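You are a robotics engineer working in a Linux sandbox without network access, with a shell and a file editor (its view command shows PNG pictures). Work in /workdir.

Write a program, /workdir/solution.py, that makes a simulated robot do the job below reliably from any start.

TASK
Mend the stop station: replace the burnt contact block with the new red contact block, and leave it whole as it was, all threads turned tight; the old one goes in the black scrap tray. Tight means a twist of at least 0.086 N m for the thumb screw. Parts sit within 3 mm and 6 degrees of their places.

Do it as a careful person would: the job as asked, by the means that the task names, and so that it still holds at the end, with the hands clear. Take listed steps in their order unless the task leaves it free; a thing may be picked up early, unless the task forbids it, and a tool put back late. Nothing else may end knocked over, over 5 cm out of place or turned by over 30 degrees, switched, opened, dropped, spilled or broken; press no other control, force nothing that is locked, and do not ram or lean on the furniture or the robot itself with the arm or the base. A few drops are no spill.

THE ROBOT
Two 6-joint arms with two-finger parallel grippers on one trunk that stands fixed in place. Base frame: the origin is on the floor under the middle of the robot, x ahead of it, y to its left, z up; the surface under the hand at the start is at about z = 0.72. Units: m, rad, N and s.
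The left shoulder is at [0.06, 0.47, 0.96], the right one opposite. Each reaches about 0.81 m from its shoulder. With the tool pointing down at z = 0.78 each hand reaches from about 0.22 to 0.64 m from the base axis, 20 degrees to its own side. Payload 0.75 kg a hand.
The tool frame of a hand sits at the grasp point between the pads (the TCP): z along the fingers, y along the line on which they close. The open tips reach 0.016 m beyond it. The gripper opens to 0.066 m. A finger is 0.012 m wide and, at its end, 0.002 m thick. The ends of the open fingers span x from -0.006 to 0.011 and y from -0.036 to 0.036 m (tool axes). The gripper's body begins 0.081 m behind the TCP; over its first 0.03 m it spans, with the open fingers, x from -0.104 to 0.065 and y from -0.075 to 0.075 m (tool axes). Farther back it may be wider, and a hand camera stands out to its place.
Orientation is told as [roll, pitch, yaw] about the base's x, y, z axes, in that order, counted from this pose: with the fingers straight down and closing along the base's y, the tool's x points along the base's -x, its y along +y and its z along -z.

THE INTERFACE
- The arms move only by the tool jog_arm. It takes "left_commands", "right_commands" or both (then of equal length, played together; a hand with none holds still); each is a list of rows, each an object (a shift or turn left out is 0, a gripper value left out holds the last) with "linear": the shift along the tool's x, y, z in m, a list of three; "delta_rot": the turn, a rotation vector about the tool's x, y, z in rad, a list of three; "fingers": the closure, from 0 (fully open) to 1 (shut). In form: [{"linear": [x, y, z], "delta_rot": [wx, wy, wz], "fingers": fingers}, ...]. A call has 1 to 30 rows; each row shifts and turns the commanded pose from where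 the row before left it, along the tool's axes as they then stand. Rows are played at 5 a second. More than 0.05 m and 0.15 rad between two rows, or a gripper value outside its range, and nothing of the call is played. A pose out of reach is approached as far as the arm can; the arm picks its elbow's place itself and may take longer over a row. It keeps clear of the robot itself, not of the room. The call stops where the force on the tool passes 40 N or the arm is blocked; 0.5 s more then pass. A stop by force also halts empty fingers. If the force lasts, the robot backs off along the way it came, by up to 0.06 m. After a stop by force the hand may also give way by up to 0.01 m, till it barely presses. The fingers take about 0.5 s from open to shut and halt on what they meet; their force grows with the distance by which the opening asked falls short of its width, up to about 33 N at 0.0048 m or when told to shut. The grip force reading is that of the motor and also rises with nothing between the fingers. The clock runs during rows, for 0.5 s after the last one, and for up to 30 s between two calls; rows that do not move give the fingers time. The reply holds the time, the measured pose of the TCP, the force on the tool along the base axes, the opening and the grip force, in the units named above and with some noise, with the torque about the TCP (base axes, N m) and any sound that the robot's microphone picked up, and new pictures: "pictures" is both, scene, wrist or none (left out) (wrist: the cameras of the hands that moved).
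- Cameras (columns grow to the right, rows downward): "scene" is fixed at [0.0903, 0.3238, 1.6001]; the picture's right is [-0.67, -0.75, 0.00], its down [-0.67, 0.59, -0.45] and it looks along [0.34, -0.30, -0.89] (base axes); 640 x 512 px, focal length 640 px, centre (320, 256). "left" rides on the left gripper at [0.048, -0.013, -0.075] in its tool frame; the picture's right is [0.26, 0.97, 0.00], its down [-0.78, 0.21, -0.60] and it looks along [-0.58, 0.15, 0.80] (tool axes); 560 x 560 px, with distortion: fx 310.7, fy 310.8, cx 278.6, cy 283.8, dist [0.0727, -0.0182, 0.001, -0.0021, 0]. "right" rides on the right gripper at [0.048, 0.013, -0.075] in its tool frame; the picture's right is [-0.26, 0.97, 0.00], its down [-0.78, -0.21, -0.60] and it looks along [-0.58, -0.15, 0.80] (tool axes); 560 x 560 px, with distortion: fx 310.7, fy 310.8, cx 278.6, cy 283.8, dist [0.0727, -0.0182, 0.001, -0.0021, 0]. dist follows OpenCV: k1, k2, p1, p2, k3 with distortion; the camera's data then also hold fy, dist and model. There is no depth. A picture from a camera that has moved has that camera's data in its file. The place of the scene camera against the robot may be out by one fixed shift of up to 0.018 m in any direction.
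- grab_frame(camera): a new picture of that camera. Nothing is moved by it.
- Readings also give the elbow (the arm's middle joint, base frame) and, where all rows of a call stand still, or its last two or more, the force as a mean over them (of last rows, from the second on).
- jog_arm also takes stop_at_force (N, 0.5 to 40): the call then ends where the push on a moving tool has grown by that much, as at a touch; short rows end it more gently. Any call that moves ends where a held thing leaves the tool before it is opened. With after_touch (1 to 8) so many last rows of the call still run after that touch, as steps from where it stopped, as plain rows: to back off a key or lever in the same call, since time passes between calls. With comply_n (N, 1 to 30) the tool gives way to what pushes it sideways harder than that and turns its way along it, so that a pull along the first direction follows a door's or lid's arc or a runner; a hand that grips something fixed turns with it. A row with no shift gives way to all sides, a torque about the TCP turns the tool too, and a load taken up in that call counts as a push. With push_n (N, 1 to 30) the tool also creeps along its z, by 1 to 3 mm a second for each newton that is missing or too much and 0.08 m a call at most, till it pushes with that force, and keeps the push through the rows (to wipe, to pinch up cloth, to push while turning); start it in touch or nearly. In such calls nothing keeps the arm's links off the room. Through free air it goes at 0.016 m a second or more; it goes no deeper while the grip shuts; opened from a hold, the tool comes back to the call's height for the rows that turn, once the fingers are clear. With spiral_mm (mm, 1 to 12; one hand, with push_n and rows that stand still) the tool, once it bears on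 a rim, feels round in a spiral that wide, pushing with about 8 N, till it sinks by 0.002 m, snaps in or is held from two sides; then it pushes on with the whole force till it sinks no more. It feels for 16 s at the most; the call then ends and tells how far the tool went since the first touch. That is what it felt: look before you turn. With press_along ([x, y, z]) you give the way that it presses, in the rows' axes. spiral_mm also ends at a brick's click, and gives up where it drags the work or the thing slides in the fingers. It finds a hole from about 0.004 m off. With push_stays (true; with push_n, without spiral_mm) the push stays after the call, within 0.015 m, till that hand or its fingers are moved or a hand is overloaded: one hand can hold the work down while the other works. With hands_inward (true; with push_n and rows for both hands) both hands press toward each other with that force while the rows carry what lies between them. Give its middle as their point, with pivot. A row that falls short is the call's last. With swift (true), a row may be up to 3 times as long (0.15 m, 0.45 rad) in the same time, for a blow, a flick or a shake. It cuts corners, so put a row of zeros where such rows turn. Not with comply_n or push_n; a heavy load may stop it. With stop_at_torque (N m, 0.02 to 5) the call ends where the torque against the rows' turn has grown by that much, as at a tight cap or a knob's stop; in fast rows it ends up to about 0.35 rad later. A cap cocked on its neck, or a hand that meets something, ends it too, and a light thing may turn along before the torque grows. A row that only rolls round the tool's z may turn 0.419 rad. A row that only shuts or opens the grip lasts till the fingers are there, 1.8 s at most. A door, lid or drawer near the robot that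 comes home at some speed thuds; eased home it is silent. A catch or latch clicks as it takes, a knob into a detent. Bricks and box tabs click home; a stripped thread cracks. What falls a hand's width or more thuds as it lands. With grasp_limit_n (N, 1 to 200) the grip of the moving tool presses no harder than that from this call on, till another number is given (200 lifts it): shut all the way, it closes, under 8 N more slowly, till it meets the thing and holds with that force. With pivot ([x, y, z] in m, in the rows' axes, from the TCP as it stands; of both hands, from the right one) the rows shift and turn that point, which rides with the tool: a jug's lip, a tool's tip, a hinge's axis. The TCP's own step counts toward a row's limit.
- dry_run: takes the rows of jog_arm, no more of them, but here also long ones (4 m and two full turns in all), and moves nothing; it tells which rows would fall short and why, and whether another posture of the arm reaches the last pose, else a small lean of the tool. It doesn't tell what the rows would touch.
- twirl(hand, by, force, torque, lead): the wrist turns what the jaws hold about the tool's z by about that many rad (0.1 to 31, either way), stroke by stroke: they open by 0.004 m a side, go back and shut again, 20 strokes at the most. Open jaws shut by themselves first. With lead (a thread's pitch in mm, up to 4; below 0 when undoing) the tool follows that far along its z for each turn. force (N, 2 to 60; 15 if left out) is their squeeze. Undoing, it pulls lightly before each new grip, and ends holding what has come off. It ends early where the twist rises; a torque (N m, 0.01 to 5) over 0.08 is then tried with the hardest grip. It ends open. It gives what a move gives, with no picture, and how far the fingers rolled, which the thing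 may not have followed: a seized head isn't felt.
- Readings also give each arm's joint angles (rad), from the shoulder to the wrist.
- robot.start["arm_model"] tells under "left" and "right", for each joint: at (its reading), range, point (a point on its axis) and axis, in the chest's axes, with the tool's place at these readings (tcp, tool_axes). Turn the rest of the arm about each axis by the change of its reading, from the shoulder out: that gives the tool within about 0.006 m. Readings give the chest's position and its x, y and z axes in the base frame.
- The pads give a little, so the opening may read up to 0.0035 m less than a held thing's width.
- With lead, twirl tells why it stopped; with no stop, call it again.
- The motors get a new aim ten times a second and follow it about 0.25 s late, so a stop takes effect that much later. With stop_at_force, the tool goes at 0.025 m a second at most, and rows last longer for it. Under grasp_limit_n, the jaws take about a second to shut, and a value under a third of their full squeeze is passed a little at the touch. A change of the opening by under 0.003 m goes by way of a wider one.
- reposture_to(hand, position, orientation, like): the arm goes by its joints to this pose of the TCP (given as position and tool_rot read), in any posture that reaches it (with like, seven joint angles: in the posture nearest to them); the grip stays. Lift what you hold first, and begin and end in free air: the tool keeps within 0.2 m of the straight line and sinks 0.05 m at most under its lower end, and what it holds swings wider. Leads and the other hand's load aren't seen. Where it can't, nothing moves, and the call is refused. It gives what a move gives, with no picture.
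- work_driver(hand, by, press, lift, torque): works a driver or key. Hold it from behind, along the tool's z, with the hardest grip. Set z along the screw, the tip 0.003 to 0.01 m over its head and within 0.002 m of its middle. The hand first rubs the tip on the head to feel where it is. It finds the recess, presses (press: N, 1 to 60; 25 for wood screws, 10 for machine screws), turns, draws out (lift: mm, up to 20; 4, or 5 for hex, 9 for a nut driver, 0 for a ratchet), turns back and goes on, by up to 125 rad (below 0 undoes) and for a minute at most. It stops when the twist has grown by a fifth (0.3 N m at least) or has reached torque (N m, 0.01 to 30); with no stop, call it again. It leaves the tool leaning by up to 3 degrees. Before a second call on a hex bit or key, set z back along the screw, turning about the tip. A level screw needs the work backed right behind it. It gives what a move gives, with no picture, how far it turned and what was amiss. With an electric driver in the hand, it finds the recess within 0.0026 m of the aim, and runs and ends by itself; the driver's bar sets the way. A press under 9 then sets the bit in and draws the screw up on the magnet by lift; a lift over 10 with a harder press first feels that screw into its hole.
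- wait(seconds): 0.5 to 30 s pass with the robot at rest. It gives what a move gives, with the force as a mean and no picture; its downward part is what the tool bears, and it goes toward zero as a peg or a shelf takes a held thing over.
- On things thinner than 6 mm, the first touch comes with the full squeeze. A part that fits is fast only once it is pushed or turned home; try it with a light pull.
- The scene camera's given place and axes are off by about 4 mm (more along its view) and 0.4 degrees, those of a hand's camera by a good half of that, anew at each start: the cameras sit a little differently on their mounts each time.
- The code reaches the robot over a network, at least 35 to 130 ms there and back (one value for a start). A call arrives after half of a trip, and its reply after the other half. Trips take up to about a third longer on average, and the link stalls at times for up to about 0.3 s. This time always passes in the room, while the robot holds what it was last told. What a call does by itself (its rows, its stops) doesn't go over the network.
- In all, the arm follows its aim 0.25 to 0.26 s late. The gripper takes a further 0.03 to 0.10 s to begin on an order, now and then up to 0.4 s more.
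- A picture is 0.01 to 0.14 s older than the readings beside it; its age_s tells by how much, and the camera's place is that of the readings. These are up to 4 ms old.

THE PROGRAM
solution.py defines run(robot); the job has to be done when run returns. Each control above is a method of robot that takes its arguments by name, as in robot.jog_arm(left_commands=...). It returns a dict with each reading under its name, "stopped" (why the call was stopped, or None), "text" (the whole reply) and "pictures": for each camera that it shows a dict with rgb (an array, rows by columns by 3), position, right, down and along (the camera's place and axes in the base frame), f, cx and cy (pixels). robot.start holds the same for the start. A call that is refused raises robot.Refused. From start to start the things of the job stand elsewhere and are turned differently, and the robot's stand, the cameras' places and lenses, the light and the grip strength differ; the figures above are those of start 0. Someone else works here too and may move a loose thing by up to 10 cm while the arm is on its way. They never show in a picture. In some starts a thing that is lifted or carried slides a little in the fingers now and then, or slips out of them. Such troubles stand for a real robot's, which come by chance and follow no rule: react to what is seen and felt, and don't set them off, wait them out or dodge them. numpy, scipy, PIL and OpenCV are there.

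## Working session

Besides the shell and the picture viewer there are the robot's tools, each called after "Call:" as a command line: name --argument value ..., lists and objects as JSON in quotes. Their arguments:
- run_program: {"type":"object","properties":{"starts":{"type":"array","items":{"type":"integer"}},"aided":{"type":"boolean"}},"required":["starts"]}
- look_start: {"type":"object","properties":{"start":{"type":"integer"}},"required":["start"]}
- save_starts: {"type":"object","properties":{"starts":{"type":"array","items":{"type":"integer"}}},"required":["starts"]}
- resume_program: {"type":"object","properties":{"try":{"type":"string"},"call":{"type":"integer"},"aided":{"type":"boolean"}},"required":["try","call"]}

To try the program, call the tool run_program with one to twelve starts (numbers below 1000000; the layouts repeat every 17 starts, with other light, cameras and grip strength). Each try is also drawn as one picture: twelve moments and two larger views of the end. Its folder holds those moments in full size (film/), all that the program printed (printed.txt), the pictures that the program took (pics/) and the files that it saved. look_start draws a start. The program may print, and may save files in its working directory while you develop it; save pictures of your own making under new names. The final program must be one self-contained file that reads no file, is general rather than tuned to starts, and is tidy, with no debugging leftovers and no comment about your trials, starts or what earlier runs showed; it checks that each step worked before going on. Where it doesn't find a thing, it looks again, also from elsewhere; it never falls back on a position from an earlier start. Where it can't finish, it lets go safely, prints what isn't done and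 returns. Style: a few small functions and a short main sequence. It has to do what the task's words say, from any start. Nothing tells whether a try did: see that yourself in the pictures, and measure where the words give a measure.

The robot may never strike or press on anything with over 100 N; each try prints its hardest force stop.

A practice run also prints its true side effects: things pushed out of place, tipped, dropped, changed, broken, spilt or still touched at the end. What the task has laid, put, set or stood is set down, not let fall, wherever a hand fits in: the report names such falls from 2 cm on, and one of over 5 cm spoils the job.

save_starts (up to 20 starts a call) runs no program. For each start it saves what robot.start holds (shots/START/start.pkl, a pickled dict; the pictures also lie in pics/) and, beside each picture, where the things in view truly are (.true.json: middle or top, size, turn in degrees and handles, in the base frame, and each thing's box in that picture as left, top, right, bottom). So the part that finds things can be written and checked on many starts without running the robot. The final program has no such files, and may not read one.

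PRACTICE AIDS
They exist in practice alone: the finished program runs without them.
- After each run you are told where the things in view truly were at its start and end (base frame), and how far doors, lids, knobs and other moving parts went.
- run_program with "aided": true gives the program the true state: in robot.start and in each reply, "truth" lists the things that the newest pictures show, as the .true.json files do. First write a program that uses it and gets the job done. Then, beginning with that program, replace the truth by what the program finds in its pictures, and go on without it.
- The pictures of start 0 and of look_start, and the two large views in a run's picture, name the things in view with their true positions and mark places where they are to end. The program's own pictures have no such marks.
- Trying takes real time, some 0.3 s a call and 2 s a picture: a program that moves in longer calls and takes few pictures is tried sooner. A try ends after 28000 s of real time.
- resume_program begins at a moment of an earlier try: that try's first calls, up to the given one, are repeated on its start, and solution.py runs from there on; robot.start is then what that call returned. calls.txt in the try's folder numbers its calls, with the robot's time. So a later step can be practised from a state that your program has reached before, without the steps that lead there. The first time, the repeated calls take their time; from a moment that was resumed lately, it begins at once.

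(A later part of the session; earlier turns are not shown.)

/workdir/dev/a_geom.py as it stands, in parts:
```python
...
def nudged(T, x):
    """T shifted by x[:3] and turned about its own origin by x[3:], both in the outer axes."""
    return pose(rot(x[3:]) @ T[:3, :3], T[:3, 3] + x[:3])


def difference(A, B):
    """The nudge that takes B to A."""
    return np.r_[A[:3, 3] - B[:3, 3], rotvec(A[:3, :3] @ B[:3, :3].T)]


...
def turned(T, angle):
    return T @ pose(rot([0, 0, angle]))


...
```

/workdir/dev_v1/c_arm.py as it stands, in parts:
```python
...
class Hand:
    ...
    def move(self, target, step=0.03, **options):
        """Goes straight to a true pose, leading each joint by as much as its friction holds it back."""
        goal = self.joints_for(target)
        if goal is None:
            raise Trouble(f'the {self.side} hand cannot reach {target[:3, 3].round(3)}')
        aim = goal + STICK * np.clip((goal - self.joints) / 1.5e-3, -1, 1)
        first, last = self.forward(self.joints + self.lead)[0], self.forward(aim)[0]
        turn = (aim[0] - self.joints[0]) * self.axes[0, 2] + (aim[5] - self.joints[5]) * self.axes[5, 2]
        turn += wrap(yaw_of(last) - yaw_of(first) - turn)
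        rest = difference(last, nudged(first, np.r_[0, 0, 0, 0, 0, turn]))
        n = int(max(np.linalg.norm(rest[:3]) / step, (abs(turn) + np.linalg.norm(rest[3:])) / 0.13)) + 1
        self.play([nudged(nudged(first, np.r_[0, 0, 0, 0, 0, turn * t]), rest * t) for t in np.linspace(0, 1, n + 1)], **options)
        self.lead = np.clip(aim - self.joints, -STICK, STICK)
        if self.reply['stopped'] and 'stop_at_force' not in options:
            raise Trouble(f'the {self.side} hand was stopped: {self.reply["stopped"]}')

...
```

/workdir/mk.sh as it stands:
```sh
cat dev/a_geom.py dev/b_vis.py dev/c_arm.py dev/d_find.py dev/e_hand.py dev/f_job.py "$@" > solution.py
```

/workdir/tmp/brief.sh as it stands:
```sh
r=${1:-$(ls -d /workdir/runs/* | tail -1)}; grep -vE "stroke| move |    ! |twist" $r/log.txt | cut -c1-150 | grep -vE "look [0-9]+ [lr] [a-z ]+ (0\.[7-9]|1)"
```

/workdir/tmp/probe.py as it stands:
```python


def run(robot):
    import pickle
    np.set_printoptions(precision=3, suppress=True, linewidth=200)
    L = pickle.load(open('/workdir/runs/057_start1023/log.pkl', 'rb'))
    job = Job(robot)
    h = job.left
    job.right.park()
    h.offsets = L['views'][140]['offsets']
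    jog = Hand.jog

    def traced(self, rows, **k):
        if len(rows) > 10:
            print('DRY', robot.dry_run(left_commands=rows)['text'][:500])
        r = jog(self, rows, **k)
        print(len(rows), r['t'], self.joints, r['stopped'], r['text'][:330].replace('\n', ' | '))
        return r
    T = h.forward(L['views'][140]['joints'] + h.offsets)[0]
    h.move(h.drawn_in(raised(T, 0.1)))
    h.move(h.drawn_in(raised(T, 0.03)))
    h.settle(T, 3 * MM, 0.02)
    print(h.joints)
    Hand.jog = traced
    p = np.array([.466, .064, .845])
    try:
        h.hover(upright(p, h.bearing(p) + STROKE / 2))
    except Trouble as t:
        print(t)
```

```bash
cd /workdir; python3 - <<'E'
p='dev/c_arm.py'; s=open(p).read()
def sub(a,b):
    global s
    assert s.count(a)==1,a
    s=s.replace(a,b)
sub("rest = difference(last, nudged(first, np.r_[0, 0, 0, 0, 0, turn]))","rest = difference(last, turned(first, -turn))")
sub("nudged(nudged(first, np.r_[0, 0, 0, 0, 0, turn * t]), rest * t)","nudged(turned(first, -turn * t), rest * t)")
open(p,'w').write(s)
E
sh mk.sh tmp/probe.py; sh tmp/brief.sh runs/057_start1019 runs/057_start1024 runs/057_start1040 | cut -c1-200 | head -60; grep -n -B8 -A8 "TROUBLE" runs/057_start1024/log.txt | cut -c1-180
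```

```text
   0.0 STEP 0 calibrate [] real 0 cpu 1
   5.4   spot scene lid 0.9872868373485177 (array([0.408, 0.027, 0.717]), -97) 
  23.0   true_mount 0.88 [ 2.7 -1.9 -2. ]
  23.0   spot 0 lid 0.9657740564944385 (array([0.419, 0.051, 0.714]), -97) true [0.406, 0.032, 0.764] -97.0 tilt 0 screw 0
  23.0   fit_joints 1 [ 0.  -0.1 -0.3  3.7 -1.5 -0.2] [-0.  0.  0.  0. -0.  0.]
  26.9   true_mount 0.79 [ 0.2  0.  -0.5]
  26.9   spot 1 lid 0.9504034090252261 (array([0.403, 0.021, 0.719]), -97) true [0.406, 0.032, 0.764] -97.0 tilt 0 screw 0
  26.9   fit_joints 2 [ 0.  -0.2 -0.2  3.6 -1.9 -1.4] [ 0. -0.  0.  0. -0.  0.]
  31.7   true_mount 0.77 [ 0.1 -0.  -0.3]
  31.7   spot 2 lid 1.0 (array([0.404, 0.02 , 0.72 ]), -99) true [0.406, 0.032, 0.764] -97.0 tilt 0 screw 0
  31.7   fit_joints 3 [-0.  -0.1 -0.3  3.5 -1.9 -1.8] [ 0.  0. -0. -0.  0.  0.]
  35.7   true_mount 0.94 [ 0.1 -0.  -0.2]
  35.7   spot 3 lid 0.9530853395774271 (array([0.406, 0.019, 0.72 ]), -99) true [0.406, 0.032, 0.764] -97.0 tilt 0 screw 0
  35.7   fit_joints 4 [-0.  -0.2 -0.1  3.6 -2.1 -1.7] [ 0.  0. -0. -0.  0.  0.]
  39.4   true_mount 0.77 [0.  0.  0.3]
  39.4   spot 4 lid 0.9185633401599551 (array([0.405, 0.019, 0.72 ]), -99) true [0.406, 0.032, 0.764] -97.0 tilt 0 screw 0
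  39.4   fit_joints 5 [-0.  -0.2 -0.   3.6 -2.1 -1.6] [-0. -0. -0. -0.  0.  0.]
  69.4   true_mount 0.75 [-2.5  2.5  1. ]
  69.4   spot 5 lid 0.9647252843894125 (array([0.403, 0.034, 0.719]), -94) true [0.406, 0.032, 0.764] -97.0 tilt 0 screw 0
  69.4   fit_joints 6 [-0.8 -0.2 -0.   3.6 -2.1 -1.5] [-1.4 -0.2 -0.1  0.4  1.1  1.9]
  73.6   true_mount 0.77 [ 0.   0.  -0.3]
  73.6   spot 6 lid 0.9587635022811859 (array([0.412, 0.025, 0.719]), -98) true [0.406, 0.032, 0.764] -97.0 tilt 0 screw 0
  73.6   fit_joints 7 [-1.  -0.2 -0.   3.5 -2.  -1.7] [-1.4 -0.3  0.2  0.4  0.7  2.1]
  80.9   true_mount 0.98 [-0.   0.   0.2]
  80.9   spot 7 lid 0.9354831804516671 (array([0.411, 0.026, 0.72 ]), -98) true [0.406, 0.032, 0.764] -97.0 tilt 0 screw 0
  80.9   fit_joints 8 [-1.1 -0.2 -0.   3.5 -2.  -1.7] [-1.4 -0.5  0.4  0.3  0.4  2.1]
  85.0   true_mount 0.90 [ 0.   0.1 -0. ]
  85.0   spot 8 lid 0.9668483531653699 (array([0.414, 0.026, 0.72 ]), -98) true [0.406, 0.032, 0.764] -97.0 tilt 0 screw 0
  85.0   fit_joints 9 [-1.  -0.2 -0.   3.5 -2.  -1.7] [-1.2 -0.5  0.4  0.2  0.5  2.3]
  88.5   true_mount 0.90 [-0.  -0.   0.3]
  88.5   spot 9 lid 0.9514560399299133 (array([0.413, 0.025, 0.72 ]), -98) true [0.406, 0.032, 0.764] -97.0 tilt 0 screw 0
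  88.5   fit_joints 10 [-1.  -0.2 -0.1  3.5 -2.  -1.7] [-1.1 -0.5  0.4  0.1  0.6  2.4]
  88.5 STEP 1 find_things [] real 77 cpu 14
 108.9   spot scene new block 0.9449239559760714 (array([ 0.321, -0.098,  0.718]), -66) true [0.319, -0.095, 0.735] -65.0 tilt 0
 116.5   spot 10 new block 0.8798899987010381 (array([ 0.323, -0.099,  0.72 ]), -66) true [0.319, -0.095, 0.735] -65.0 tilt 0
 119.6   spot scene tray 0.9705882352941178 (array([ 0.411, -0.189,  0.712]), -97) true [0.406, -0.185, 0.732] -97.0 tilt 0
 124.3   spot 11 tray 0.9540229885057471 (array([ 0.409, -0.19 ,  0.72 ]), -98) true [0.406, -0.185, 0.732] -97.0 tilt 0
 124.3 STEP 2 draw_station_near [] real 100 cpu 19
 124.3 STEP 3 undo [(-95, -26)] real 100 cpu 19
 133.1   screw_rise 0.25 view 12
 244.0   screw_rise 5.5 view 21
 244.0 STEP 4 undo [(-95, 26)] real 193 cpu 21
 251.2   screw_rise -0.25 view 22
 354.2   screw_rise 5.0 view 31
 354.2 STEP 5 undo [(95, 26)] real 280 cpu 22
 370.9   screw_rise 0.5 view 32
 491.4   screw_rise 5.25 view 41
 491.4 STEP 6 undo [(95, -26)] real 377 cpu 24
 499.6   screw_rise 1.0 view 42
 624.8   screw_rise 6.25 view 51
 624.8 STEP 7 survey [] real 486 cpu 25
 654.3 STEP 8 take_lid_off [] real 503 cpu 26
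 685.2   grasp left lid gap 29.6 off [ 0.2  0.4  0.7  0.4  0.1 -0.2] lean 0
 691.6   held 60 l lid 0.82 [-0.9  0.7  0.2  0.  -0.3 -0.1] gap 29.6 true [0.399, 0.03, 0.818] -97.0 tilt 1 screw -3
 691.6   cheapest lid [0.388 0.328] -143 cost 0.311 of 5348
 700.0   gone False 0.33
 707.2   press left 4 [ 0.4 -0.2 -0.2 -0.  -0.1 -0.2] [-2.5, 2.2, 6.8] z -23.0
 711.2 STEP 9 lay_aside ['plate'] real 554 cpu 27
 738.3   grasp left plate gap 55.0 off [ 1.7  1.9  2.6  0.1 -0.  -0.1] lean 0
 744.2   held 65 l plate 0.96 [ 0.  -1.3 -0.  -0.   0.4  0.1] gap 55.0 true [0.399, 0.029, 0.806] -97.0 tilt 0
38- 105.1 STEP 2 draw_station_near [] real 99 cpu 18
39- 128.8   cheapest station [ 0.356 -0.016] -120 cost 0.039 of 30
40- 146.4   look 17 l lid 0.92 [-0.6  0.3  0.1 -0.2 -0.3  0.1] at [ 0.353 -0.027  0.72 ] -137 true [0.344, -0.028, 0.764] -138.0 tilt 0 screw 0
41- 151.9   look 18 l lid 0.92 [-0.2  0.  -0.1 -0.1  0.1  0. ] at [ 0.353 -0.027  0.72 ] -137 true [0.344, -0.028, 0.764] -138.0 tilt 0 screw 0
42- 162.5   look 19 l lid 0.90 [0.1 0.3 0.1 0.1 0.  0. ] at [ 0.353 -0.027  0.72 ] -137 true [0.344, -0.028, 0.764] -138.0 tilt 0 screw 0
43- 163.7   grasp left lid gap 29.8 off [ 0.7 -0.6 -1.1  0.2 -0.5 -0.1] lean 0
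44- 166.9     move [-1.4  1.5 -2.   0.6  0.5 -0. ] [-1.9, 4.2, -8.0]
45- 175.2     move [-0.8  0.   0.1  0.  -0.2  0.1] [-7.4, 12.4, -4.1]
46: 180.9 TROUBLE the lid is not where it was | gaps (0.0447, 0.0658)
47- 180.9   look 20 l lid 0.30 [0. 0. 0. 0. 0. 0.] at [ 0.355 -0.016  0.72 ] -119 true [0.345, -0.019, 0.764] -134.0 tilt 0 screw 0
48- 208.2   spot 21 lid 0.9823269033765828 (array([ 0.354, -0.018,  0.72 ]), -133) true [0.345, -0.019, 0.764] -134.0 tilt 0 screw 0
49- 234.2   cheapest station [ 0.368 -0.012] -133 cost 0.028 of 42
50- 251.3   look 27 l lid 0.92 [-0.2  0.8 -0.2 -0.1 -0.4  0.1] at [ 0.354 -0.018  0.72 ] -133 true [0.345, -0.019, 0.764] -134.0 tilt 0 screw 0
51- 254.3   look 28 l lid 0.92 [-0.4 -0.  -0.2 -0.   0.1  0. ] at [ 0.354 -0.018  0.72 ] -133 true [0.345, -0.019, 0.764] -134.0 tilt 0 screw 0
52- 264.1   look 29 l lid 0.90 [-0.  -0.1 -0.1 -0.   0.  -0. ] at [ 0.354 -0.018  0.72 ] -133 true [0.345, -0.019, 0.764] -134.0 tilt 0 screw 0
53- 265.2   grasp left lid gap 29.5 off [ 0.7 -0.5 -0.3 -0.1 -0.1  0.1] lean 0
54- 268.2     move [-0.3  1.4 -3.   0.3  0.2  0.2] [7.2, -14.1, -7.0]
```

Call:
run_program --starts '[1023]' --aided true

```text
start 1023: the program ran to its end; ended at 31 s after 13 calls; force stops 0; side effects: none; picture: runs/059_start1023/film.png
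truly, at the start (base frame, m): stop station base middle [0.457, 0.13, 0.741], turned -63.0 degrees; stop station lid middle [0.461, 0.122, 0.764], turned -63.0 degrees; red contact block middle [0.332, 0.207, 0.735], turned -136.0 degrees; red button head middle [0.439, 0.167, 0.789], turned -63.0 degrees; green button head middle [0.461, 0.122, 0.784], turned -63.0 degrees; blue button head middle [0.484, 0.078, 0.784], turned -63.0 degrees; thumb screw middle [0.395, 0.195, 0.762], turned -63.0 degrees; thumb screw middle [0.442, 0.219, 0.762], turned -63.0 degrees; thumb screw middle [0.481, 0.026, 0.762], turned -63.0 degrees; thumb screw middle [0.527, 0.049, 0.762], turned -63.0 degrees; black scrap tray top [0.498, -0.066, 0.724], turned -101.0 degrees; screw stand middle [0.47, 0.295, 0.744], turned -90.0 degrees; black scrap tray middle [0.498, -0.066, 0.732], turned -101.0 degrees; flash button middle [0.642, 0.01, 0.772], slid to -0.0 (shut 0.0, open 0.004); test button middle [0.642, 0.06, 0.772], slid to -0.0 (shut 0.0, open 0.004); circuit board middle [0.63, 0.23, 0.729], turned -86.0 degrees
truly, at the end (base frame, m): stop station base middle [0.457, 0.13, 0.741], turned -63.0 degrees; stop station lid middle [0.461, 0.122, 0.764], turned -63.0 degrees; red contact block middle [0.332, 0.207, 0.735], turned -136.0 degrees; red button head middle [0.439, 0.167, 0.789], turned -63.0 degrees; green button head middle [0.461, 0.122, 0.784], turned -63.0 degrees; thumb screw middle [0.395, 0.195, 0.762], turned -63.0 degrees; thumb screw middle [0.442, 0.219, 0.762], turned -63.0 degrees; black scrap tray top [0.498, -0.066, 0.724], turned -101.0 degrees; black scrap tray middle [0.498, -0.066, 0.732], turned -101.0 degrees; test button middle [0.642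, 0.06, 0.772], slid to -0.0 (shut 0.0, open 0.004); flash button middle [0.642, 0.01, 0.772], slid to -0.0 (shut 0.0, open 0.004); screw stand middle [0.47, 0.295, 0.744], turned -90.0 degrees; circuit board middle [0.63, 0.23, 0.729], turned -86.0 degrees; hex key middle [0.705, 0.19, 0.722], turned -85.0 degrees; tester lid clamp middle [0.721, -0.118, 0.817], turned to 90.0 degrees (shut 0.0, open 90.0); tester lid middle [0.778, -0.02, 0.8], turned to -0.0 degrees (shut 0.0, open 100.0)
truly, parts that move: flash button slides from 0 (shut) to 4 (open) mm: -0 at the start, -0 to -0 on the way, -0 at the end; test button slides from 0 (shut) to 4 (open) mm: -0 at the start, -0 to -0 on the way, -0 at the end; tester lid clamp turns from 0 (shut) to 90 (open) degrees: 90 at the start, 90 to 90 on the way, 90 at the end; tester lid turns from 0 (shut) to 100 (open) degrees: -0 at the start, -0 to -0 on the way, -0 at the end
[ 0.806  1.043  0.656 -0.043  1.405 -2.86 ]
3 20.5 [ 0.806  1.019  0.629 -0.048  1.454 -2.858] None t: 20.5 | left_position: [0.4779, 0.0482, 0.8442] | left_tool_rot: [-0.035, 0.051, 2.614] | left_ft_force: [16.8, -15.9, -2.4] | left_wrist_torque: [0.16, 0.21, 0.03] | left_finger_gap: 0.066 | left_gripper_force: 0.1 | left_joint angles: [0.806, 1.021, 0.0, 0.627, -0.049, 1.456, -2.859] | left_elbow: [0.2606, 0.2664, 1.0661] | right_position: [0
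DRY every row is in reach
30 27.3 [ 0.809  0.967  0.725 -0.041  1.41   0.965] None t: 27.3 | left_position: [0.4709, 0.0514, 0.8456] | left_tool_rot: [-0.009, -0.057, 0.152] | left_ft_force: [14.4, -15.5, -2.6] | left_wrist_torque: [0.09, 0.0, -0.04] | left_finger_gap: 0.066 | left_gripper_force: 0.0 | left_joint angles: [0.808, 0.967, 0.0, 0.726, -0.042, 1.41, 0.965] | left_elbow: [0.2534, 0.2694, 1.0788] | right_position: [0.
DRY every row is in reach
14 31.1 [ 0.811  0.94   0.776 -0.038  1.381  2.751] None t: 31.1 | left_position: [0.467, 0.0524, 0.8462] | left_tool_rot: [-0.052, 0.026, 1.934] | left_ft_force: [12.1, -13.5, -3.0] | left_wrist_torque: [-0.04, -0.04, -0.02] | left_finger_gap: 0.066 | left_gripper_force: 0.1 | left_joint angles: [0.812, 0.941, 0.0, 0.775, -0.038, 1.382, 2.751] | left_elbow: [0.2474, 0.2688, 1.089] | right_position: [0
```

```bash
cd /workdir; sh mk.sh; cp -r dev dev_v7; wc -l solution.py; awk 'length>120' solution.py | wc -l; grep -n "open(\|pickle\|truth" solution.py; tail -3 solution.py; md5sum solution.py
```

```text
1403 solution.py
0
        steps.pop(0)
    job.insist(job.leave)
    print('Not done: ' + '; '.join(step[0] for step in steps) if steps else 'Done.')
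d5b3e576e6b4a1ac5b9e6bbd1ddc5747  solution.py
```

Call:
run_program --starts '[1054,1055,1056,1057,1058,1059,1060,1061,1062,1063,1064,1066]'

```text
start 1054: the program ran to its end; ended at 1587 s after 771 calls; force stops 0; side effects: none; picture: runs/060_start1054/film.png
truly, at the start (base frame, m): stop station base middle [0.372, 0.187, 0.741], turned -113.0 degrees; stop station lid middle [0.368, 0.179, 0.764], turned -113.0 degrees; red contact block middle [0.361, -0.006, 0.735], turned -170.0 degrees; red button head middle [0.387, 0.225, 0.789], turned -113.0 degrees; green button head middle [0.368, 0.179, 0.784], turned -113.0 degrees; blue button head middle [0.349, 0.133, 0.784], turned -113.0 degrees; thumb screw middle [0.381, 0.277, 0.762], turned -113.0 degrees; thumb screw middle [0.429, 0.257, 0.762], turned -113.0 degrees; thumb screw middle [0.308, 0.101, 0.762], turned -113.0 degrees; thumb screw middle [0.356, 0.081, 0.762], turned -113.0 degrees; black scrap tray top [0.459, -0.04, 0.724], turned -104.0 degrees; screw stand middle [0.42, 0.345, 0.744], turned -90.0 degrees; black scrap tray middle [0.459, -0.04, 0.732], turned -104.0 degrees; circuit board middle [0.58, 0.28, 0.729], turned -86.0 degrees; flash button middle [0.592, 0.06, 0.772], slid to -0.0 (shut 0.0, open 0.004); small white cup middle [0.58, 0.5, 0.759], turned -90.0 degrees
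truly, at the end (base frame, m): stop station base middle [0.356, 0.192, 0.741], turned -114.0 degrees; stop station lid middle [0.352, 0.184, 0.764], turned -114.0 degrees; red button head middle [0.373, 0.229, 0.789], turned -114.0 degrees; green button head middle [0.352, 0.184, 0.784], turned -114.0 degrees; blue button head middle [0.331, 0.138, 0.784], turned -114.0 degrees; thumb screw middle [0.368, 0.281, 0.762], turned -158.0 degrees; thumb screw middle [0.415, 0.259, 0.762], turned -165.0 degrees; thumb screw middle [0.289, 0.108, 0.762], turned -162.0 degrees; thumb screw middle [0.336, 0.087, 0.762], turned -152.0 degrees; burnt contact block middle [0.458, -0.037, 0.739], turned -142.0 degrees; black scrap tray top [0.461, -0.041, 0.724], turned -104.0 degrees; screw stand middle [0.42, 0.345, 0.744], turned -90.0 degrees; small white cup middle [0.58, 0.5, 0.759], turned -90.0 degrees; battery pack middle [0.62, 0.4, 0.731], turned -80.0 degrees; circuit board middle [0.58, 0.28, 0.729], turned -86.0 degrees
truly, parts that move: flash button slides from 0 (shut) to 4 (open) mm: -0 at the start, -0 to -0 on the way, -0 at the end; tester lid clamp turns from 0 (shut) to 90 (open) degrees: 90 at the start, 90 to 90 on the way, 90 at the end; test button slides from 0 (shut) to 4 (open) mm: -0 at the start, -0 to -0 on the way, -0 at the end; tester lid turns from 0 (shut) to 100 (open) degrees: -0 at the start, -0 to -0 on the way, -0 at the end; sprung pin bed slides from 0 (shut) to 1 (open) mm: -0 at the start, -0 to -0 on the way, -0 at the end
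Done.

start 1055: the program ran to its end; ended at 1711 s after 871 calls; force stops 0; side effects: none; picture: runs/060_start1055/film.png
truly, at the start (base frame, m): stop station base middle [0.351, 0.075, 0.741], turned -73.0 degrees; stop station lid middle [0.353, 0.066, 0.764], turned -73.0 degrees; red contact block middle [0.461, 0.065, 0.735], turned -133.0 degrees; red button head middle [0.339, 0.114, 0.789], turned -73.0 degrees; green button head middle [0.353, 0.066, 0.784], turned -73.0 degrees; blue button head middle [0.368, 0.018, 0.784], turned -73.0 degrees; thumb screw middle [0.301, 0.15, 0.762], turned -73.0 degrees; thumb screw middle [0.351, 0.165, 0.762], turned -73.0 degrees; thumb screw middle [0.355, -0.032, 0.762], turned -73.0 degrees; thumb screw middle [0.405, -0.018, 0.762], turned -73.0 degrees; black scrap tray top [0.41, -0.149, 0.724], turned -157.0 degrees; black scrap tray middle [0.41, -0.149, 0.732], turned -157.0 degrees; screw stand middle [0.42, 0.245, 0.744], turned -90.0 degrees; flash button middle [0.592, -0.04, 0.772], slid to -0.0 (shut 0.0, open 0.004); test button middle [0.592, 0.01, 0.772], slid to -0.0 (shut 0.0, open 0.004); tester lid clamp middle [0.671, -0.168, 0.817], turned to 90.0 degrees (shut 0.0, open 90.0)
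truly, at the end (base frame, m): stop station base middle [0.335, 0.069, 0.741], turned -81.0 degrees; stop station lid middle [0.337, 0.06, 0.764], turned -81.0 degrees; red button head middle [0.329, 0.109, 0.789], turned -81.0 degrees; green button head middle [0.337, 0.06, 0.784], turned -81.0 degrees; blue button head middle [0.344, 0.011, 0.784], turned -81.0 degrees; thumb screw middle [0.297, 0.15, 0.762], turned -123.0 degrees; thumb screw middle [0.348, 0.158, 0.762], turned -140.0 degrees; thumb screw middle [0.325, -0.038, 0.762], turned -124.0 degrees; thumb screw middle [0.376, -0.03, 0.762], turned -109.0 degrees; burnt contact block middle [0.412, -0.148, 0.739], turned 132.0 degrees; black scrap tray top [0.411, -0.149, 0.724], turned -157.0 degrees; screw stand middle [0.42, 0.245, 0.744], turned -90.0 degrees
truly, parts that move: flash button slides from 0 (shut) to 4 (open) mm: -0 at the start, -0 to -0 on the way, -0 at the end; test button slides from 0 (shut) to 4 (open) mm: -0 at the start, -0 to -0 on the way, -0 at the end; tester lid clamp turns from 0 (shut) to 90 (open) degrees: 90 at the start, 90 to 90 on the way, 90 at the end; tester lid turns from 0 (shut) to 100 (open) degrees: -0 at the start, -0 to -0 on the way, -0 at the end; sprung pin bed slides from 0 (shut) to 1 (open) mm: -0 at the start, -0 to -0 on the way, -0 at the end
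Done.

start 1056: the program ran to its end; ended at 1746 s after 886 calls; force stops 0; side effects: none; picture: runs/060_start1056/film.png
truly, at the start (base frame, m): stop station base middle [0.38, 0.043, 0.741], turned -125.0 degrees; stop station lid middle [0.375, 0.035, 0.764], turned -125.0 degrees; red contact block middle [0.322, -0.141, 0.735], turned 130.0 degrees; red button head middle [0.403, 0.077, 0.789], turned -125.0 degrees; green button head middle [0.375, 0.035, 0.784], turned -125.0 degrees; blue button head middle [0.347, -0.006, 0.784], turned -125.0 degrees; thumb screw middle [0.408, 0.128, 0.762], turned -125.0 degrees; thumb screw middle [0.45, 0.099, 0.762], turned -125.0 degrees; thumb screw middle [0.3, -0.028, 0.762], turned -125.0 degrees; thumb screw middle [0.342, -0.058, 0.762], turned -125.0 degrees; black scrap tray top [0.437, -0.164, 0.724], turned 101.0 degrees; screw stand middle [0.42, 0.195, 0.744], turned -90.0 degrees; black scrap tray middle [0.437, -0.164, 0.732], turned 101.0 degrees; flash button middle [0.592, -0.09, 0.772], slid to -0.0 (shut 0.0, open 0.004); tester lid clamp middle [0.671, -0.218, 0.817], turned to 90.0 degrees (shut 0.0, open 90.0); circuit board middle [0.58, 0.13, 0.729], turned -86.0 degrees
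truly, at the end (base frame, m): stop station base middle [0.363, 0.046, 0.741], turned -128.0 degrees; stop station lid middle [0.358, 0.039, 0.764], turned -128.0 degrees; red button head middle [0.389, 0.078, 0.789], turned -128.0 degrees; green button head middle [0.358, 0.039, 0.784], turned -128.0 degrees; blue button head middle [0.327, -0.001, 0.784], turned -128.0 degrees; thumb screw middle [0.396, 0.13, 0.762], turned -162.0 degrees; thumb screw middle [0.437, 0.097, 0.762], turned -170.0 degrees; thumb screw middle [0.279, -0.02, 0.762], turned -179.0 degrees; thumb screw middle [0.319, -0.052, 0.762], turned -161.0 degrees; burnt contact block middle [0.439, -0.163, 0.739], turned 127.0 degrees; black scrap tray top [0.437, -0.164, 0.724], turned 101.0 degrees; small white cup middle [0.58, 0.35, 0.759], turned -90.0 degrees; screw stand middle [0.42, 0.195, 0.744], turned -90.0 degrees
truly, parts that move: flash button slides from 0 (shut) to 4 (open) mm: -0 at the start, -0 to -0 on the way, -0 at the end; tester lid clamp turns from 0 (shut) to 90 (open) degrees: 90 at the start, 90 to 90 on the way, 90 at the end; test button slides from 0 (shut) to 4 (open) mm: -0 at the start, -0 to -0 on the way, -0 at the end; tester lid turns from 0 (shut) to 100 (open) degrees: -0 at the start, -0 to -0 on the way, -0 at the end
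Done.

start 1057: the program ran to its end; ended at 1876 s after 1017 calls; force stops 0; side effects: none; picture: runs/060_start1057/film.png
truly, at the start (base frame, m): stop station base middle [0.457, 0.13, 0.741], turned -63.0 degrees; stop station lid middle [0.461, 0.122, 0.764], turned -63.0 degrees; red contact block middle [0.332, 0.207, 0.735], turned -136.0 degrees; red button head middle [0.439, 0.167, 0.789], turned -63.0 degrees; green button head middle [0.461, 0.122, 0.784], turned -63.0 degrees; blue button head middle [0.484, 0.078, 0.784], turned -63.0 degrees; thumb screw middle [0.395, 0.195, 0.762], turned -63.0 degrees; thumb screw middle [0.441, 0.219, 0.762], turned -63.0 degrees; thumb screw middle [0.481, 0.026, 0.762], turned -63.0 degrees; thumb screw middle [0.527, 0.049, 0.762], turned -63.0 degrees; black scrap tray top [0.498, -0.066, 0.724], turned -101.0 degrees; screw stand middle [0.47, 0.295, 0.744], turned -90.0 degrees; black scrap tray middle [0.498, -0.066, 0.732], turned -101.0 degrees; circuit board middle [0.63, 0.23, 0.729], turned -86.0 degrees; test button middle [0.642, 0.06, 0.772], slid to -0.0 (shut 0.0, open 0.004); flash button middle [0.642, 0.01, 0.772], slid to -0.0 (shut 0.0, open 0.004)
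truly, at the end (base frame, m): stop station base middle [0.457, 0.13, 0.741], turned -64.0 degrees; stop station lid middle [0.461, 0.122, 0.764], turned -64.0 degrees; red button head middle [0.438, 0.166, 0.789], turned -64.0 degrees; green button head middle [0.461, 0.122, 0.784], turned -64.0 degrees; blue button head middle [0.483, 0.077, 0.784], turned -64.0 degrees; thumb screw middle [0.395, 0.195, 0.762], turned -113.0 degrees; thumb screw middle [0.442, 0.218, 0.762], turned -109.0 degrees; thumb screw middle [0.48, 0.025, 0.762], turned -109.0 degrees; thumb screw middle [0.526, 0.048, 0.762], turned -98.0 degrees; burnt contact block middle [0.497, -0.067, 0.739], turned 132.0 degrees; black scrap tray top [0.5, -0.065, 0.724], turned -101.0 degrees; screw stand middle [0.47, 0.295, 0.744], turned -90.0 degrees; small white cup middle [0.63, 0.45, 0.759], turned -90.0 degrees
truly, parts that move: test button slides from 0 (shut) to 4 (open) mm: -0 at the start, -0 to -0 on the way, -0 at the end; flash button slides from 0 (shut) to 4 (open) mm: -0 at the start, -0 to -0 on the way, -0 at the end; tester lid clamp turns from 0 (shut) to 90 (open) degrees: 90 at the start, 90 to 90 on the way, 90 at the end; tester lid turns from 0 (shut) to 100 (open) degrees: -0 at the start, -0 to -0 on the way, -0 at the end; sprung pin bed slides from 0 (shut) to 1 (open) mm: -0 at the start, -0 to -0 on the way, -0 at the end
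Trouble: the plate jams on its way in
Done.

start 1058: the program ran to its end; ended at 2072 s after 1036 calls; force stops 0; side effects: none; picture: runs/060_start1058/film.png
truly, at the start (base frame, m): stop station base middle [0.351, -0.022, 0.741], turned -138.0 degrees; stop station lid middle [0.344, -0.028, 0.764], turned -138.0 degrees; red contact block middle [0.406, 0.117, 0.735], turned 100.0 degrees; red button head middle [0.381, 0.006, 0.789], turned -138.0 degrees; green button head middle [0.344, -0.028, 0.784], turned -138.0 degrees; blue button head middle [0.307, -0.062, 0.784], turned -138.0 degrees; thumb screw middle [0.397, 0.055, 0.762], turned -138.0 degrees; thumb screw middle [0.432, 0.017, 0.762], turned -138.0 degrees; thumb screw middle [0.256, -0.073, 0.762], turned -138.0 degrees; thumb screw middle [0.291, -0.111, 0.762], turned -138.0 degrees; black scrap tray top [0.343, -0.195, 0.724], turned -81.0 degrees; tester lid clamp middle [0.621, -0.218, 0.817], turned to 90.0 degrees (shut 0.0, open 90.0); black scrap tray middle [0.343, -0.195, 0.732], turned -81.0 degrees; flash button middle [0.542, -0.09, 0.772], slid to -0.0 (shut 0.0, open 0.004); test button middle [0.542, -0.04, 0.772], slid to -0.0 (shut 0.0, open 0.004); screw stand middle [0.37, 0.195, 0.744], turned -90.0 degrees
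truly, at the end (base frame, m): stop station base middle [0.353, -0.006, 0.741], turned -134.0 degrees; stop station lid middle [0.346, -0.013, 0.764], turned -134.0 degrees; red button head middle [0.381, 0.023, 0.789], turned -134.0 degrees; green button head middle [0.346, -0.013, 0.784], turned -134.0 degrees; blue button head middle [0.312, -0.05, 0.784], turned -134.0 degrees; thumb screw middle [0.393, 0.074, 0.762], turned -168.0 degrees; thumb screw middle [0.431, 0.038, 0.762], turned 172.0 degrees; thumb screw middle [0.262, -0.064, 0.762], turned 130.0 degrees; thumb screw middle [0.3, -0.1, 0.762], turned -174.0 degrees; burnt contact block middle [0.347, -0.194, 0.739], turned -46.0 degrees; black scrap tray top [0.343, -0.195, 0.724], turned -81.0 degrees; small white cup middle [0.53, 0.35, 0.759], turned -90.0 degrees; screw stand middle [0.37, 0.195, 0.744], turned -90.0 degrees; black scrap tray middle [0.343, -0.195, 0.732], turned -81.0 degrees; battery pack middle [0.57, 0.25, 0.731], turned -80.0 degrees; green cup nest middle [0.705, -0.615, 0.857], turned -90.0 degrees
truly, parts that move: tester lid clamp turns from 0 (shut) to 90 (open) degrees: 90 at the start, 90 to 90 on the way, 90 at the end; flash button slides from 0 (shut) to 4 (open) mm: -0 at the start, -0 to -0 on the way, -0 at the end; test button slides from 0 (shut) to 4 (open) mm: -0 at the start, -0 to -0 on the way, -0 at the end; tester lid turns from 0 (shut) to 100 (open) degrees: -0 at the start, -0 to -0 on the way, -0 at the end
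Trouble: the lid is not where it was
Done.

start 1059: the program ran to its end; ended at 1446 s after 764 calls; force stops 0; side effects: none; picture: runs/060_start1059/film.png
truly, at the start (base frame, m): stop station base middle [0.329, 0.149, 0.741], turned -91.0 degrees; stop station lid middle [0.329, 0.14, 0.764], turned -91.0 degrees; red contact block middle [0.262, 0.083, 0.735], turned 15.0 degrees; red button head middle [0.33, 0.19, 0.789], turned -91.0 degrees; green button head middle [0.329, 0.14, 0.784], turned -91.0 degrees; blue button head middle [0.328, 0.09, 0.784], turned -91.0 degrees; thumb screw middle [0.305, 0.236, 0.762], turned -91.0 degrees; thumb screw middle [0.357, 0.235, 0.762], turned -91.0 degrees; thumb screw middle [0.301, 0.046, 0.762], turned -91.0 degrees; thumb screw middle [0.353, 0.045, 0.762], turned -91.0 degrees; black scrap tray top [0.453, 0.026, 0.724], turned 56.0 degrees; screw stand middle [0.42, 0.395, 0.744], turned -90.0 degrees; black scrap tray middle [0.453, 0.026, 0.732], turned 56.0 degrees; circuit board middle [0.58, 0.33, 0.729], turned -86.0 degrees; small white cup middle [0.58, 0.55, 0.759], turned -90.0 degrees; battery pack middle [0.62, 0.45, 0.731], turned -80.0 degrees
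truly, at the end (base frame, m): stop station base middle [0.322, 0.158, 0.741], turned -97.0 degrees; stop station lid middle [0.32, 0.149, 0.764], turned -97.0 degrees; red button head middle [0.327, 0.198, 0.789], turned -97.0 degrees; green button head middle [0.32, 0.149, 0.784], turned -97.0 degrees; blue button head middle [0.314, 0.099, 0.784], turned -97.0 degrees; thumb screw middle [0.306, 0.246, 0.762], turned -134.0 degrees; thumb screw middle [0.358, 0.24, 0.762], turned -142.0 degrees; thumb screw middle [0.283, 0.058, 0.762], turned -136.0 degrees; thumb screw middle [0.334, 0.051, 0.762], turned -137.0 degrees; burnt contact block middle [0.453, 0.025, 0.739], turned -138.0 degrees; black scrap tray top [0.455, 0.024, 0.724], turned 56.0 degrees; screw stand middle [0.42, 0.395, 0.744], turned -90.0 degrees; small white cup middle [0.58, 0.55, 0.759], turned -90.0 degrees; battery pack middle [0.62, 0.45, 0.731], turned -80.0 degrees; circuit board middle [0.58, 0.33, 0.729], turned -86.0 degrees
truly, parts that move: test button slides from 0 (shut) to 4 (open) mm: -0 at the start, -0 to -0 on the way, -0 at the end; flash button slides from 0 (shut) to 4 (open) mm: -0 at the start, -0 to -0 on the way, -0 at the end; tester lid clamp turns from 0 (shut) to 90 (open) degrees: 90 at the start, 90 to 90 on the way, 90 at the end; tester lid turns from 0 (shut) to 100 (open) degrees: -0 at the start, -0 to -0 on the way, -0 at the end
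Done.

start 1060: the program ran to its end; ended at 1676 s after 894 calls; force stops 0; side effects: none; picture: runs/060_start1060/film.png
truly, at the start (base frame, m): stop station base middle [0.46, 0.212, 0.741], turned -127.0 degrees; stop station lid middle [0.455, 0.205, 0.764], turned -127.0 degrees; red contact block middle [0.384, 0.063, 0.735], turned 34.0 degrees; red button head middle [0.485, 0.245, 0.789], turned -127.0 degrees; green button head middle [0.455, 0.205, 0.784], turned -127.0 degrees; blue button head middle [0.424, 0.165, 0.784], turned -127.0 degrees; thumb screw middle [0.492, 0.296, 0.762], turned -127.0 degrees; thumb screw middle [0.533, 0.265, 0.762], turned -127.0 degrees; thumb screw middle [0.376, 0.145, 0.762], turned -127.0 degrees; thumb screw middle [0.418, 0.114, 0.762], turned -127.0 degrees; black scrap tray top [0.515, 0.029, 0.724], turned -94.0 degrees; screw stand middle [0.47, 0.395, 0.744], turned -90.0 degrees; black scrap tray middle [0.515, 0.029, 0.732], turned -94.0 degrees; circuit board middle [0.63, 0.33, 0.729], turned -86.0 degrees
truly, at the end (base frame, m): stop station base middle [0.462, 0.213, 0.741], turned -127.0 degrees; stop station lid middle [0.456, 0.206, 0.764], turned -127.0 degrees; red button head middle [0.486, 0.246, 0.789], turned -127.0 degrees; green button head middle [0.456, 0.206, 0.784], turned -127.0 degrees; blue button head middle [0.426, 0.166, 0.784], turned -127.0 degrees; thumb screw middle [0.493, 0.297, 0.762], turned -174.0 degrees; thumb screw middle [0.534, 0.266, 0.762], turned -172.0 degrees; thumb screw middle [0.378, 0.146, 0.762], turned -175.0 degrees; thumb screw middle [0.419, 0.115, 0.762], turned -175.0 degrees; burnt contact block middle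 [0.516, 0.031, 0.739], turned -133.0 degrees; black scrap tray top [0.517, 0.028, 0.724], turned -94.0 degrees; screw stand middle [0.47, 0.395, 0.744], turned -90.0 degrees; small white cup middle [0.63, 0.55, 0.759], turned -90.0 degrees
truly, parts that move: flash button slides from 0 (shut) to 4 (open) mm: -0 at the start, -0 to -0 on the way, -0 at the end; test button slides from 0 (shut) to 4 (open) mm: -0 at the start, -0 to -0 on the way, -0 at the end; tester lid clamp turns from 0 (shut) to 90 (open) degrees: 90 at the start, 90 to 90 on the way, 90 at the end; tester lid turns from 0 (shut) to 100 (open) degrees: -0 at the start, -0 to -0 on the way, -0 at the end
Done.

start 1061: the program ran to its end; ended at 1551 s after 844 calls; force stops 0; side effects: none; picture: runs/060_start1061/film.png
truly, at the start (base frame, m): stop station base middle [0.32, 0.157, 0.741], turned -87.0 degrees; stop station lid middle [0.321, 0.148, 0.764], turned -87.0 degrees; red contact block middle [0.3, -0.071, 0.735], turned -13.0 degrees; red button head middle [0.318, 0.198, 0.789], turned -87.0 degrees; green button head middle [0.321, 0.148, 0.784], turned -87.0 degrees; blue button head middle [0.324, 0.098, 0.784], turned -87.0 degrees; thumb screw middle [0.289, 0.241, 0.762], turned -87.0 degrees; thumb screw middle [0.341, 0.244, 0.762], turned -87.0 degrees; thumb screw middle [0.301, 0.052, 0.762], turned -87.0 degrees; thumb screw middle [0.352, 0.055, 0.762], turned -87.0 degrees; black scrap tray top [0.454, 0.105, 0.724], turned -31.0 degrees; screw stand middle [0.42, 0.345, 0.744], turned -90.0 degrees; black scrap tray middle [0.454, 0.105, 0.732], turned -31.0 degrees; circuit board middle [0.58, 0.28, 0.729], turned -86.0 degrees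; flash button middle [0.592, 0.06, 0.772], slid to -0.0 (shut 0.0, open 0.004); test button middle [0.592, 0.11, 0.772], slid to -0.0 (shut 0.0, open 0.004)
truly, at the end (base frame, m): stop station base middle [0.321, 0.156, 0.741], turned -87.0 degrees; stop station lid middle [0.322, 0.147, 0.764], turned -87.0 degrees; red button head middle [0.319, 0.197, 0.789], turned -87.0 degrees; green button head middle [0.322, 0.147, 0.784], turned -87.0 degrees; blue button head middle [0.325, 0.097, 0.784], turned -87.0 degrees; thumb screw middle [0.29, 0.24, 0.762], turned -134.0 degrees; thumb screw middle [0.342, 0.243, 0.762], turned -132.0 degrees; thumb screw middle [0.302, 0.051, 0.762], turned -132.0 degrees; thumb screw middle [0.353, 0.054, 0.762], turned -141.0 degrees; burnt contact block middle [0.454, 0.106, 0.739], turned -131.0 degrees; black scrap tray top [0.455, 0.105, 0.724], turned -31.0 degrees
truly, parts that move: flash button slides from 0 (shut) to 4 (open) mm: -0 at the start, -0 to -0 on the way, -0 at the end; test button slides from 0 (shut) to 4 (open) mm: -0 at the start, -0 to -0 on the way, -0 at the end; tester lid clamp turns from 0 (shut) to 90 (open) degrees: 90 at the start, 90 to 90 on the way, 90 at the end; tester lid turns from 0 (shut) to 100 (open) degrees: -0 at the start, -0 to -0 on the way, -0 at the end
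Done.

start 1062: the program ran to its end; ended at 1851 s after 978 calls; force stops 0; side effects: none; picture: runs/060_start1062/film.png
truly, at the start (base frame, m): stop station base middle [0.465, 0.118, 0.741], turned -109.0 degrees; stop station lid middle [0.462, 0.109, 0.764], turned -109.0 degrees; red contact block middle [0.346, -0.083, 0.735], turned 132.0 degrees; red button head middle [0.479, 0.157, 0.789], turned -109.0 degrees; green button head middle [0.462, 0.109, 0.784], turned -109.0 degrees; blue button head middle [0.446, 0.062, 0.784], turned -109.0 degrees; thumb screw middle [0.469, 0.208, 0.762], turned -109.0 degrees; thumb screw middle [0.518, 0.191, 0.762], turned -109.0 degrees; thumb screw middle [0.406, 0.028, 0.762], turned -109.0 degrees; thumb screw middle [0.455, 0.011, 0.762], turned -109.0 degrees; black scrap tray top [0.464, -0.085, 0.724], turned -74.0 degrees; screw stand middle [0.47, 0.295, 0.744], turned -90.0 degrees; circuit board middle [0.63, 0.23, 0.729], turned -86.0 degrees; black scrap tray middle [0.464, -0.085, 0.732], turned -74.0 degrees; small white cup middle [0.63, 0.45, 0.759], turned -90.0 degrees; battery pack middle [0.67, 0.35, 0.731], turned -80.0 degrees
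truly, at the end (base frame, m): stop station base middle [0.465, 0.117, 0.741], turned -109.0 degrees; stop station lid middle [0.463, 0.108, 0.764], turned -109.0 degrees; red button head middle [0.479, 0.156, 0.789], turned -109.0 degrees; green button head middle [0.463, 0.108, 0.784], turned -109.0 degrees; blue button head middle [0.447, 0.061, 0.784], turned -109.0 degrees; thumb screw middle [0.469, 0.206, 0.762], turned -152.0 degrees; thumb screw middle [0.518, 0.189, 0.762], turned -150.0 degrees; thumb screw middle [0.407, 0.027, 0.762], turned -152.0 degrees; thumb screw middle [0.456, 0.01, 0.762], turned 46.0 degrees; burnt contact block middle [0.465, -0.085, 0.739], turned 133.0 degrees; black scrap tray top [0.464, -0.085, 0.724], turned -74.0 degrees; screw stand middle [0.47, 0.295, 0.744], turned -90.0 degrees
truly, parts that move: flash button slides from 0 (shut) to 4 (open) mm: -0 at the start, -0 to -0 on the way, -0 at the end; test button slides from 0 (shut) to 4 (open) mm: -0 at the start, -0 to -0 on the way, -0 at the end; tester lid clamp turns from 0 (shut) to 90 (open) degrees: 90 at the start, 90 to 90 on the way, 90 at the end; tester lid turns from 0 (shut) to 100 (open) degrees: -0 at the start, -0 to -0 on the way, -0 at the end; sprung pin bed slides from 0 (shut) to 1 (open) mm: -0 at the start, -0 to -0 on the way, -0 at the end
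Done.

start 1063: the program ran to its end; ended at 1664 s after 863 calls; force stops 0; side effects: none; picture: runs/060_start1063/film.png
truly, at the start (base frame, m): stop station base middle [0.336, 0.003, 0.741], turned -93.0 degrees; stop station lid middle [0.335, -0.006, 0.764], turned -93.0 degrees; red contact block middle [0.417, -0.086, 0.735], turned -169.0 degrees; red button head middle [0.338, 0.044, 0.789], turned -93.0 degrees; green button head middle [0.335, -0.006, 0.784], turned -93.0 degrees; blue button head middle [0.333, -0.056, 0.784], turned -93.0 degrees; thumb screw middle [0.314, 0.09, 0.762], turned -93.0 degrees; thumb screw middle [0.366, 0.088, 0.762], turned -93.0 degrees; thumb screw middle [0.305, -0.099, 0.762], turned -93.0 degrees; thumb screw middle [0.356, -0.102, 0.762], turned -93.0 degrees; black scrap tray top [0.428, -0.186, 0.724], turned -88.0 degrees; screw stand middle [0.37, 0.195, 0.744], turned -90.0 degrees; circuit board middle [0.53, 0.13, 0.729], turned -86.0 degrees; test button middle [0.542, -0.04, 0.772], slid to -0.0 (shut 0.0, open 0.004); tester lid clamp middle [0.621, -0.218, 0.817], turned to 90.0 degrees (shut 0.0, open 90.0); flash button middle [0.542, -0.09, 0.772], slid to -0.0 (shut 0.0, open 0.004)
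truly, at the end (base frame, m): stop station base middle [0.323, 0.013, 0.741], turned -98.0 degrees; stop station lid middle [0.322, 0.004, 0.764], turned -97.0 degrees; red button head middle [0.328, 0.054, 0.789], turned -97.0 degrees; green button head middle [0.322, 0.004, 0.784], turned -97.0 degrees; blue button head middle [0.315, -0.045, 0.784], turned -97.0 degrees; thumb screw middle [0.308, 0.102, 0.762], turned -133.0 degrees; thumb screw middle [0.36, 0.095, 0.762], turned -132.0 degrees; thumb screw middle [0.283, -0.086, 0.762], turned -137.0 degrees; thumb screw middle [0.335, -0.093, 0.762], turned -132.0 degrees; burnt contact block middle [0.432, -0.184, 0.739], turned 127.0 degrees; black scrap tray top [0.428, -0.186, 0.724], turned -88.0 degrees; screw stand middle [0.37, 0.195, 0.744], turned -90.0 degrees; black scrap tray middle [0.428, -0.186, 0.732], turned -88.0 degrees; green cup nest middle [0.705, -0.615, 0.857], turned -90.0 degrees; battery pack middle [0.57, 0.25, 0.731], turned -80.0 degrees
truly, parts that move: test button slides from 0 (shut) to 4 (open) mm: -0 at the start, -0 to -0 on the way, -0 at the end; tester lid clamp turns from 0 (shut) to 90 (open) degrees: 90 at the start, 90 to 90 on the way, 90 at the end; flash button slides from 0 (shut) to 4 (open) mm: -0 at the start, -0 to -0 on the way, -0 at the end; tester lid turns from 0 (shut) to 100 (open) degrees: -0 at the start, -0 to -0 on the way, -0 at the end; sprung pin bed slides from 0 (shut) to 1 (open) mm: -0 at the start, -0 to -0 on the way, -0 at the end
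Done.

start 1064: the program ran to its end; ended at 1860 s after 998 calls; force stops 0; side effects: none; picture: runs/060_start1064/film.png
truly, at the start (base frame, m): stop station base middle [0.393, 0.01, 0.741], turned -71.0 degrees; stop station lid middle [0.396, 0.001, 0.764], turned -71.0 degrees; red contact block middle [0.259, -0.221, 0.735], turned 104.0 degrees; red button head middle [0.38, 0.048, 0.789], turned -71.0 degrees; green button head middle [0.396, 0.001, 0.784], turned -71.0 degrees; blue button head middle [0.412, -0.046, 0.784], turned -71.0 degrees; thumb screw middle [0.341, 0.083, 0.762], turned -71.0 degrees; thumb screw middle [0.39, 0.099, 0.762], turned -71.0 degrees; thumb screw middle [0.402, -0.097, 0.762], turned -71.0 degrees; thumb screw middle [0.451, -0.081, 0.762], turned -71.0 degrees; black scrap tray top [0.405, -0.192, 0.724], turned -104.0 degrees; tester lid clamp middle [0.621, -0.218, 0.817], turned to 90.0 degrees (shut 0.0, open 90.0); black scrap tray middle [0.405, -0.192, 0.732], turned -104.0 degrees; flash button middle [0.542, -0.09, 0.772], slid to -0.0 (shut 0.0, open 0.004); screw stand middle [0.37, 0.195, 0.744], turned -90.0 degrees; test button middle [0.542, -0.04, 0.772], slid to -0.0 (shut 0.0, open 0.004)
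truly, at the end (base frame, m): stop station base middle [0.394, 0.01, 0.741], turned -71.0 degrees; stop station lid middle [0.397, 0.002, 0.764], turned -71.0 degrees; red button head middle [0.381, 0.049, 0.789], turned -71.0 degrees; green button head middle [0.397, 0.002, 0.784], turned -71.0 degrees; blue button head middle [0.413, -0.046, 0.784], turned -71.0 degrees; thumb screw middle [0.342, 0.083, 0.762], turned -143.0 degrees; thumb screw middle [0.391, 0.1, 0.762], turned -139.0 degrees; thumb screw middle [0.403, -0.097, 0.762], turned -95.0 degrees; thumb screw middle [0.452, -0.08, 0.762], turned -110.0 degrees; burnt contact block middle [0.408, -0.189, 0.739], turned 128.0 degrees; black scrap tray top [0.406, -0.192, 0.724], turned -104.0 degrees; small white cup middle [0.53, 0.35, 0.759], turned -90.0 degrees; water bottle middle [0.63, 0.51, 0.826], turned -70.0 degrees; screw stand middle [0.37, 0.195, 0.744], turned -90.0 degrees; black scrap tray middle [0.406, -0.192, 0.732], turned -104.0 degrees; green cup nest middle [0.705, -0.615, 0.857], turned -90.0 degrees
truly, parts that move: tester lid clamp turns from 0 (shut) to 90 (open) degrees: 90 at the start, 90 to 90 on the way, 90 at the end; flash button slides from 0 (shut) to 4 (open) mm: -0 at the start, -0 to -0 on the way, -0 at the end; test button slides from 0 (shut) to 4 (open) mm: -0 at the start, -0 to -0 on the way, -0 at the end; tester lid turns from 0 (shut) to 100 (open) degrees: -0 at the start, -0 to -0 on the way, -0 at the end
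Done.

start 1066: the program ran to its end; ended at 1828 s after 945 calls; force stops 0; side effects: none; picture: runs/060_start1066/film.png
truly, at the start (base frame, m): stop station base middle [0.394, 0.137, 0.741], turned -107.0 degrees; stop station lid middle [0.391, 0.129, 0.764], turned -107.0 degrees; red contact block middle [0.36, -0.038, 0.735], turned 74.0 degrees; red button head middle [0.406, 0.177, 0.789], turned -107.0 degrees; green button head middle [0.391, 0.129, 0.784], turned -107.0 degrees; blue button head middle [0.376, 0.081, 0.784], turned -107.0 degrees; thumb screw middle [0.395, 0.227, 0.762], turned -107.0 degrees; thumb screw middle [0.444, 0.212, 0.762], turned -107.0 degrees; thumb screw middle [0.338, 0.046, 0.762], turned -107.0 degrees; thumb screw middle [0.388, 0.03, 0.762], turned -107.0 degrees; black scrap tray top [0.461, -0.104, 0.724], turned -112.0 degrees; screw stand middle [0.42, 0.295, 0.744], turned -90.0 degrees; black scrap tray middle [0.461, -0.104, 0.732], turned -112.0 degrees; circuit board middle [0.58, 0.23, 0.729], turned -86.0 degrees; test button middle [0.592, 0.06, 0.772], slid to -0.0 (shut 0.0, open 0.004); flash button middle [0.592, 0.01, 0.772], slid to -0.0 (shut 0.0, open 0.004)
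truly, at the end (base frame, m): stop station base middle [0.397, 0.139, 0.741], turned -107.0 degrees; stop station lid middle [0.394, 0.131, 0.764], turned -107.0 degrees; red button head middle [0.409, 0.179, 0.789], turned -107.0 degrees; green button head middle [0.394, 0.131, 0.784], turned -107.0 degrees; blue button head middle [0.38, 0.083, 0.784], turned -107.0 degrees; thumb screw middle [0.397, 0.229, 0.762], turned -152.0 degrees; thumb screw middle [0.447, 0.214, 0.762], turned -151.0 degrees; thumb screw middle [0.342, 0.047, 0.762], turned -149.0 degrees; thumb screw middle [0.392, 0.032, 0.762], turned -143.0 degrees; burnt contact block middle [0.464, -0.102, 0.739], turned 132.0 degrees; black scrap tray top [0.461, -0.104, 0.724], turned -112.0 degrees; screw stand middle [0.42, 0.295, 0.744], turned -90.0 degrees
truly, parts that move: test button slides from 0 (shut) to 4 (open) mm: -0 at the start, -0 to -0 on the way, -0 at the end; flash button slides from 0 (shut) to 4 (open) mm: -0 at the start, -0 to -0 on the way, -0 at the end; tester lid clamp turns from 0 (shut) to 90 (open) degrees: 90 at the start, 90 to 90 on the way, 90 at the end; tester lid turns from 0 (shut) to 100 (open) degrees: -0 at the start, -0 to -0 on the way, -0 at the end; sprung pin bed slides from 0 (shut) to 1 (open) mm: -0 at the start, -0 to -0 on the way, -0 at the end
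Trouble: the new block jams on its way in
Trouble: the base is not where it was
Trouble: the base is nowhere to be seen
Trouble: the base is nowhere to be seen
Trouble: the left hand was stopped in row 6 (left hand): the held thing left the tool; the commanded pose is now the measured one
Done.
```

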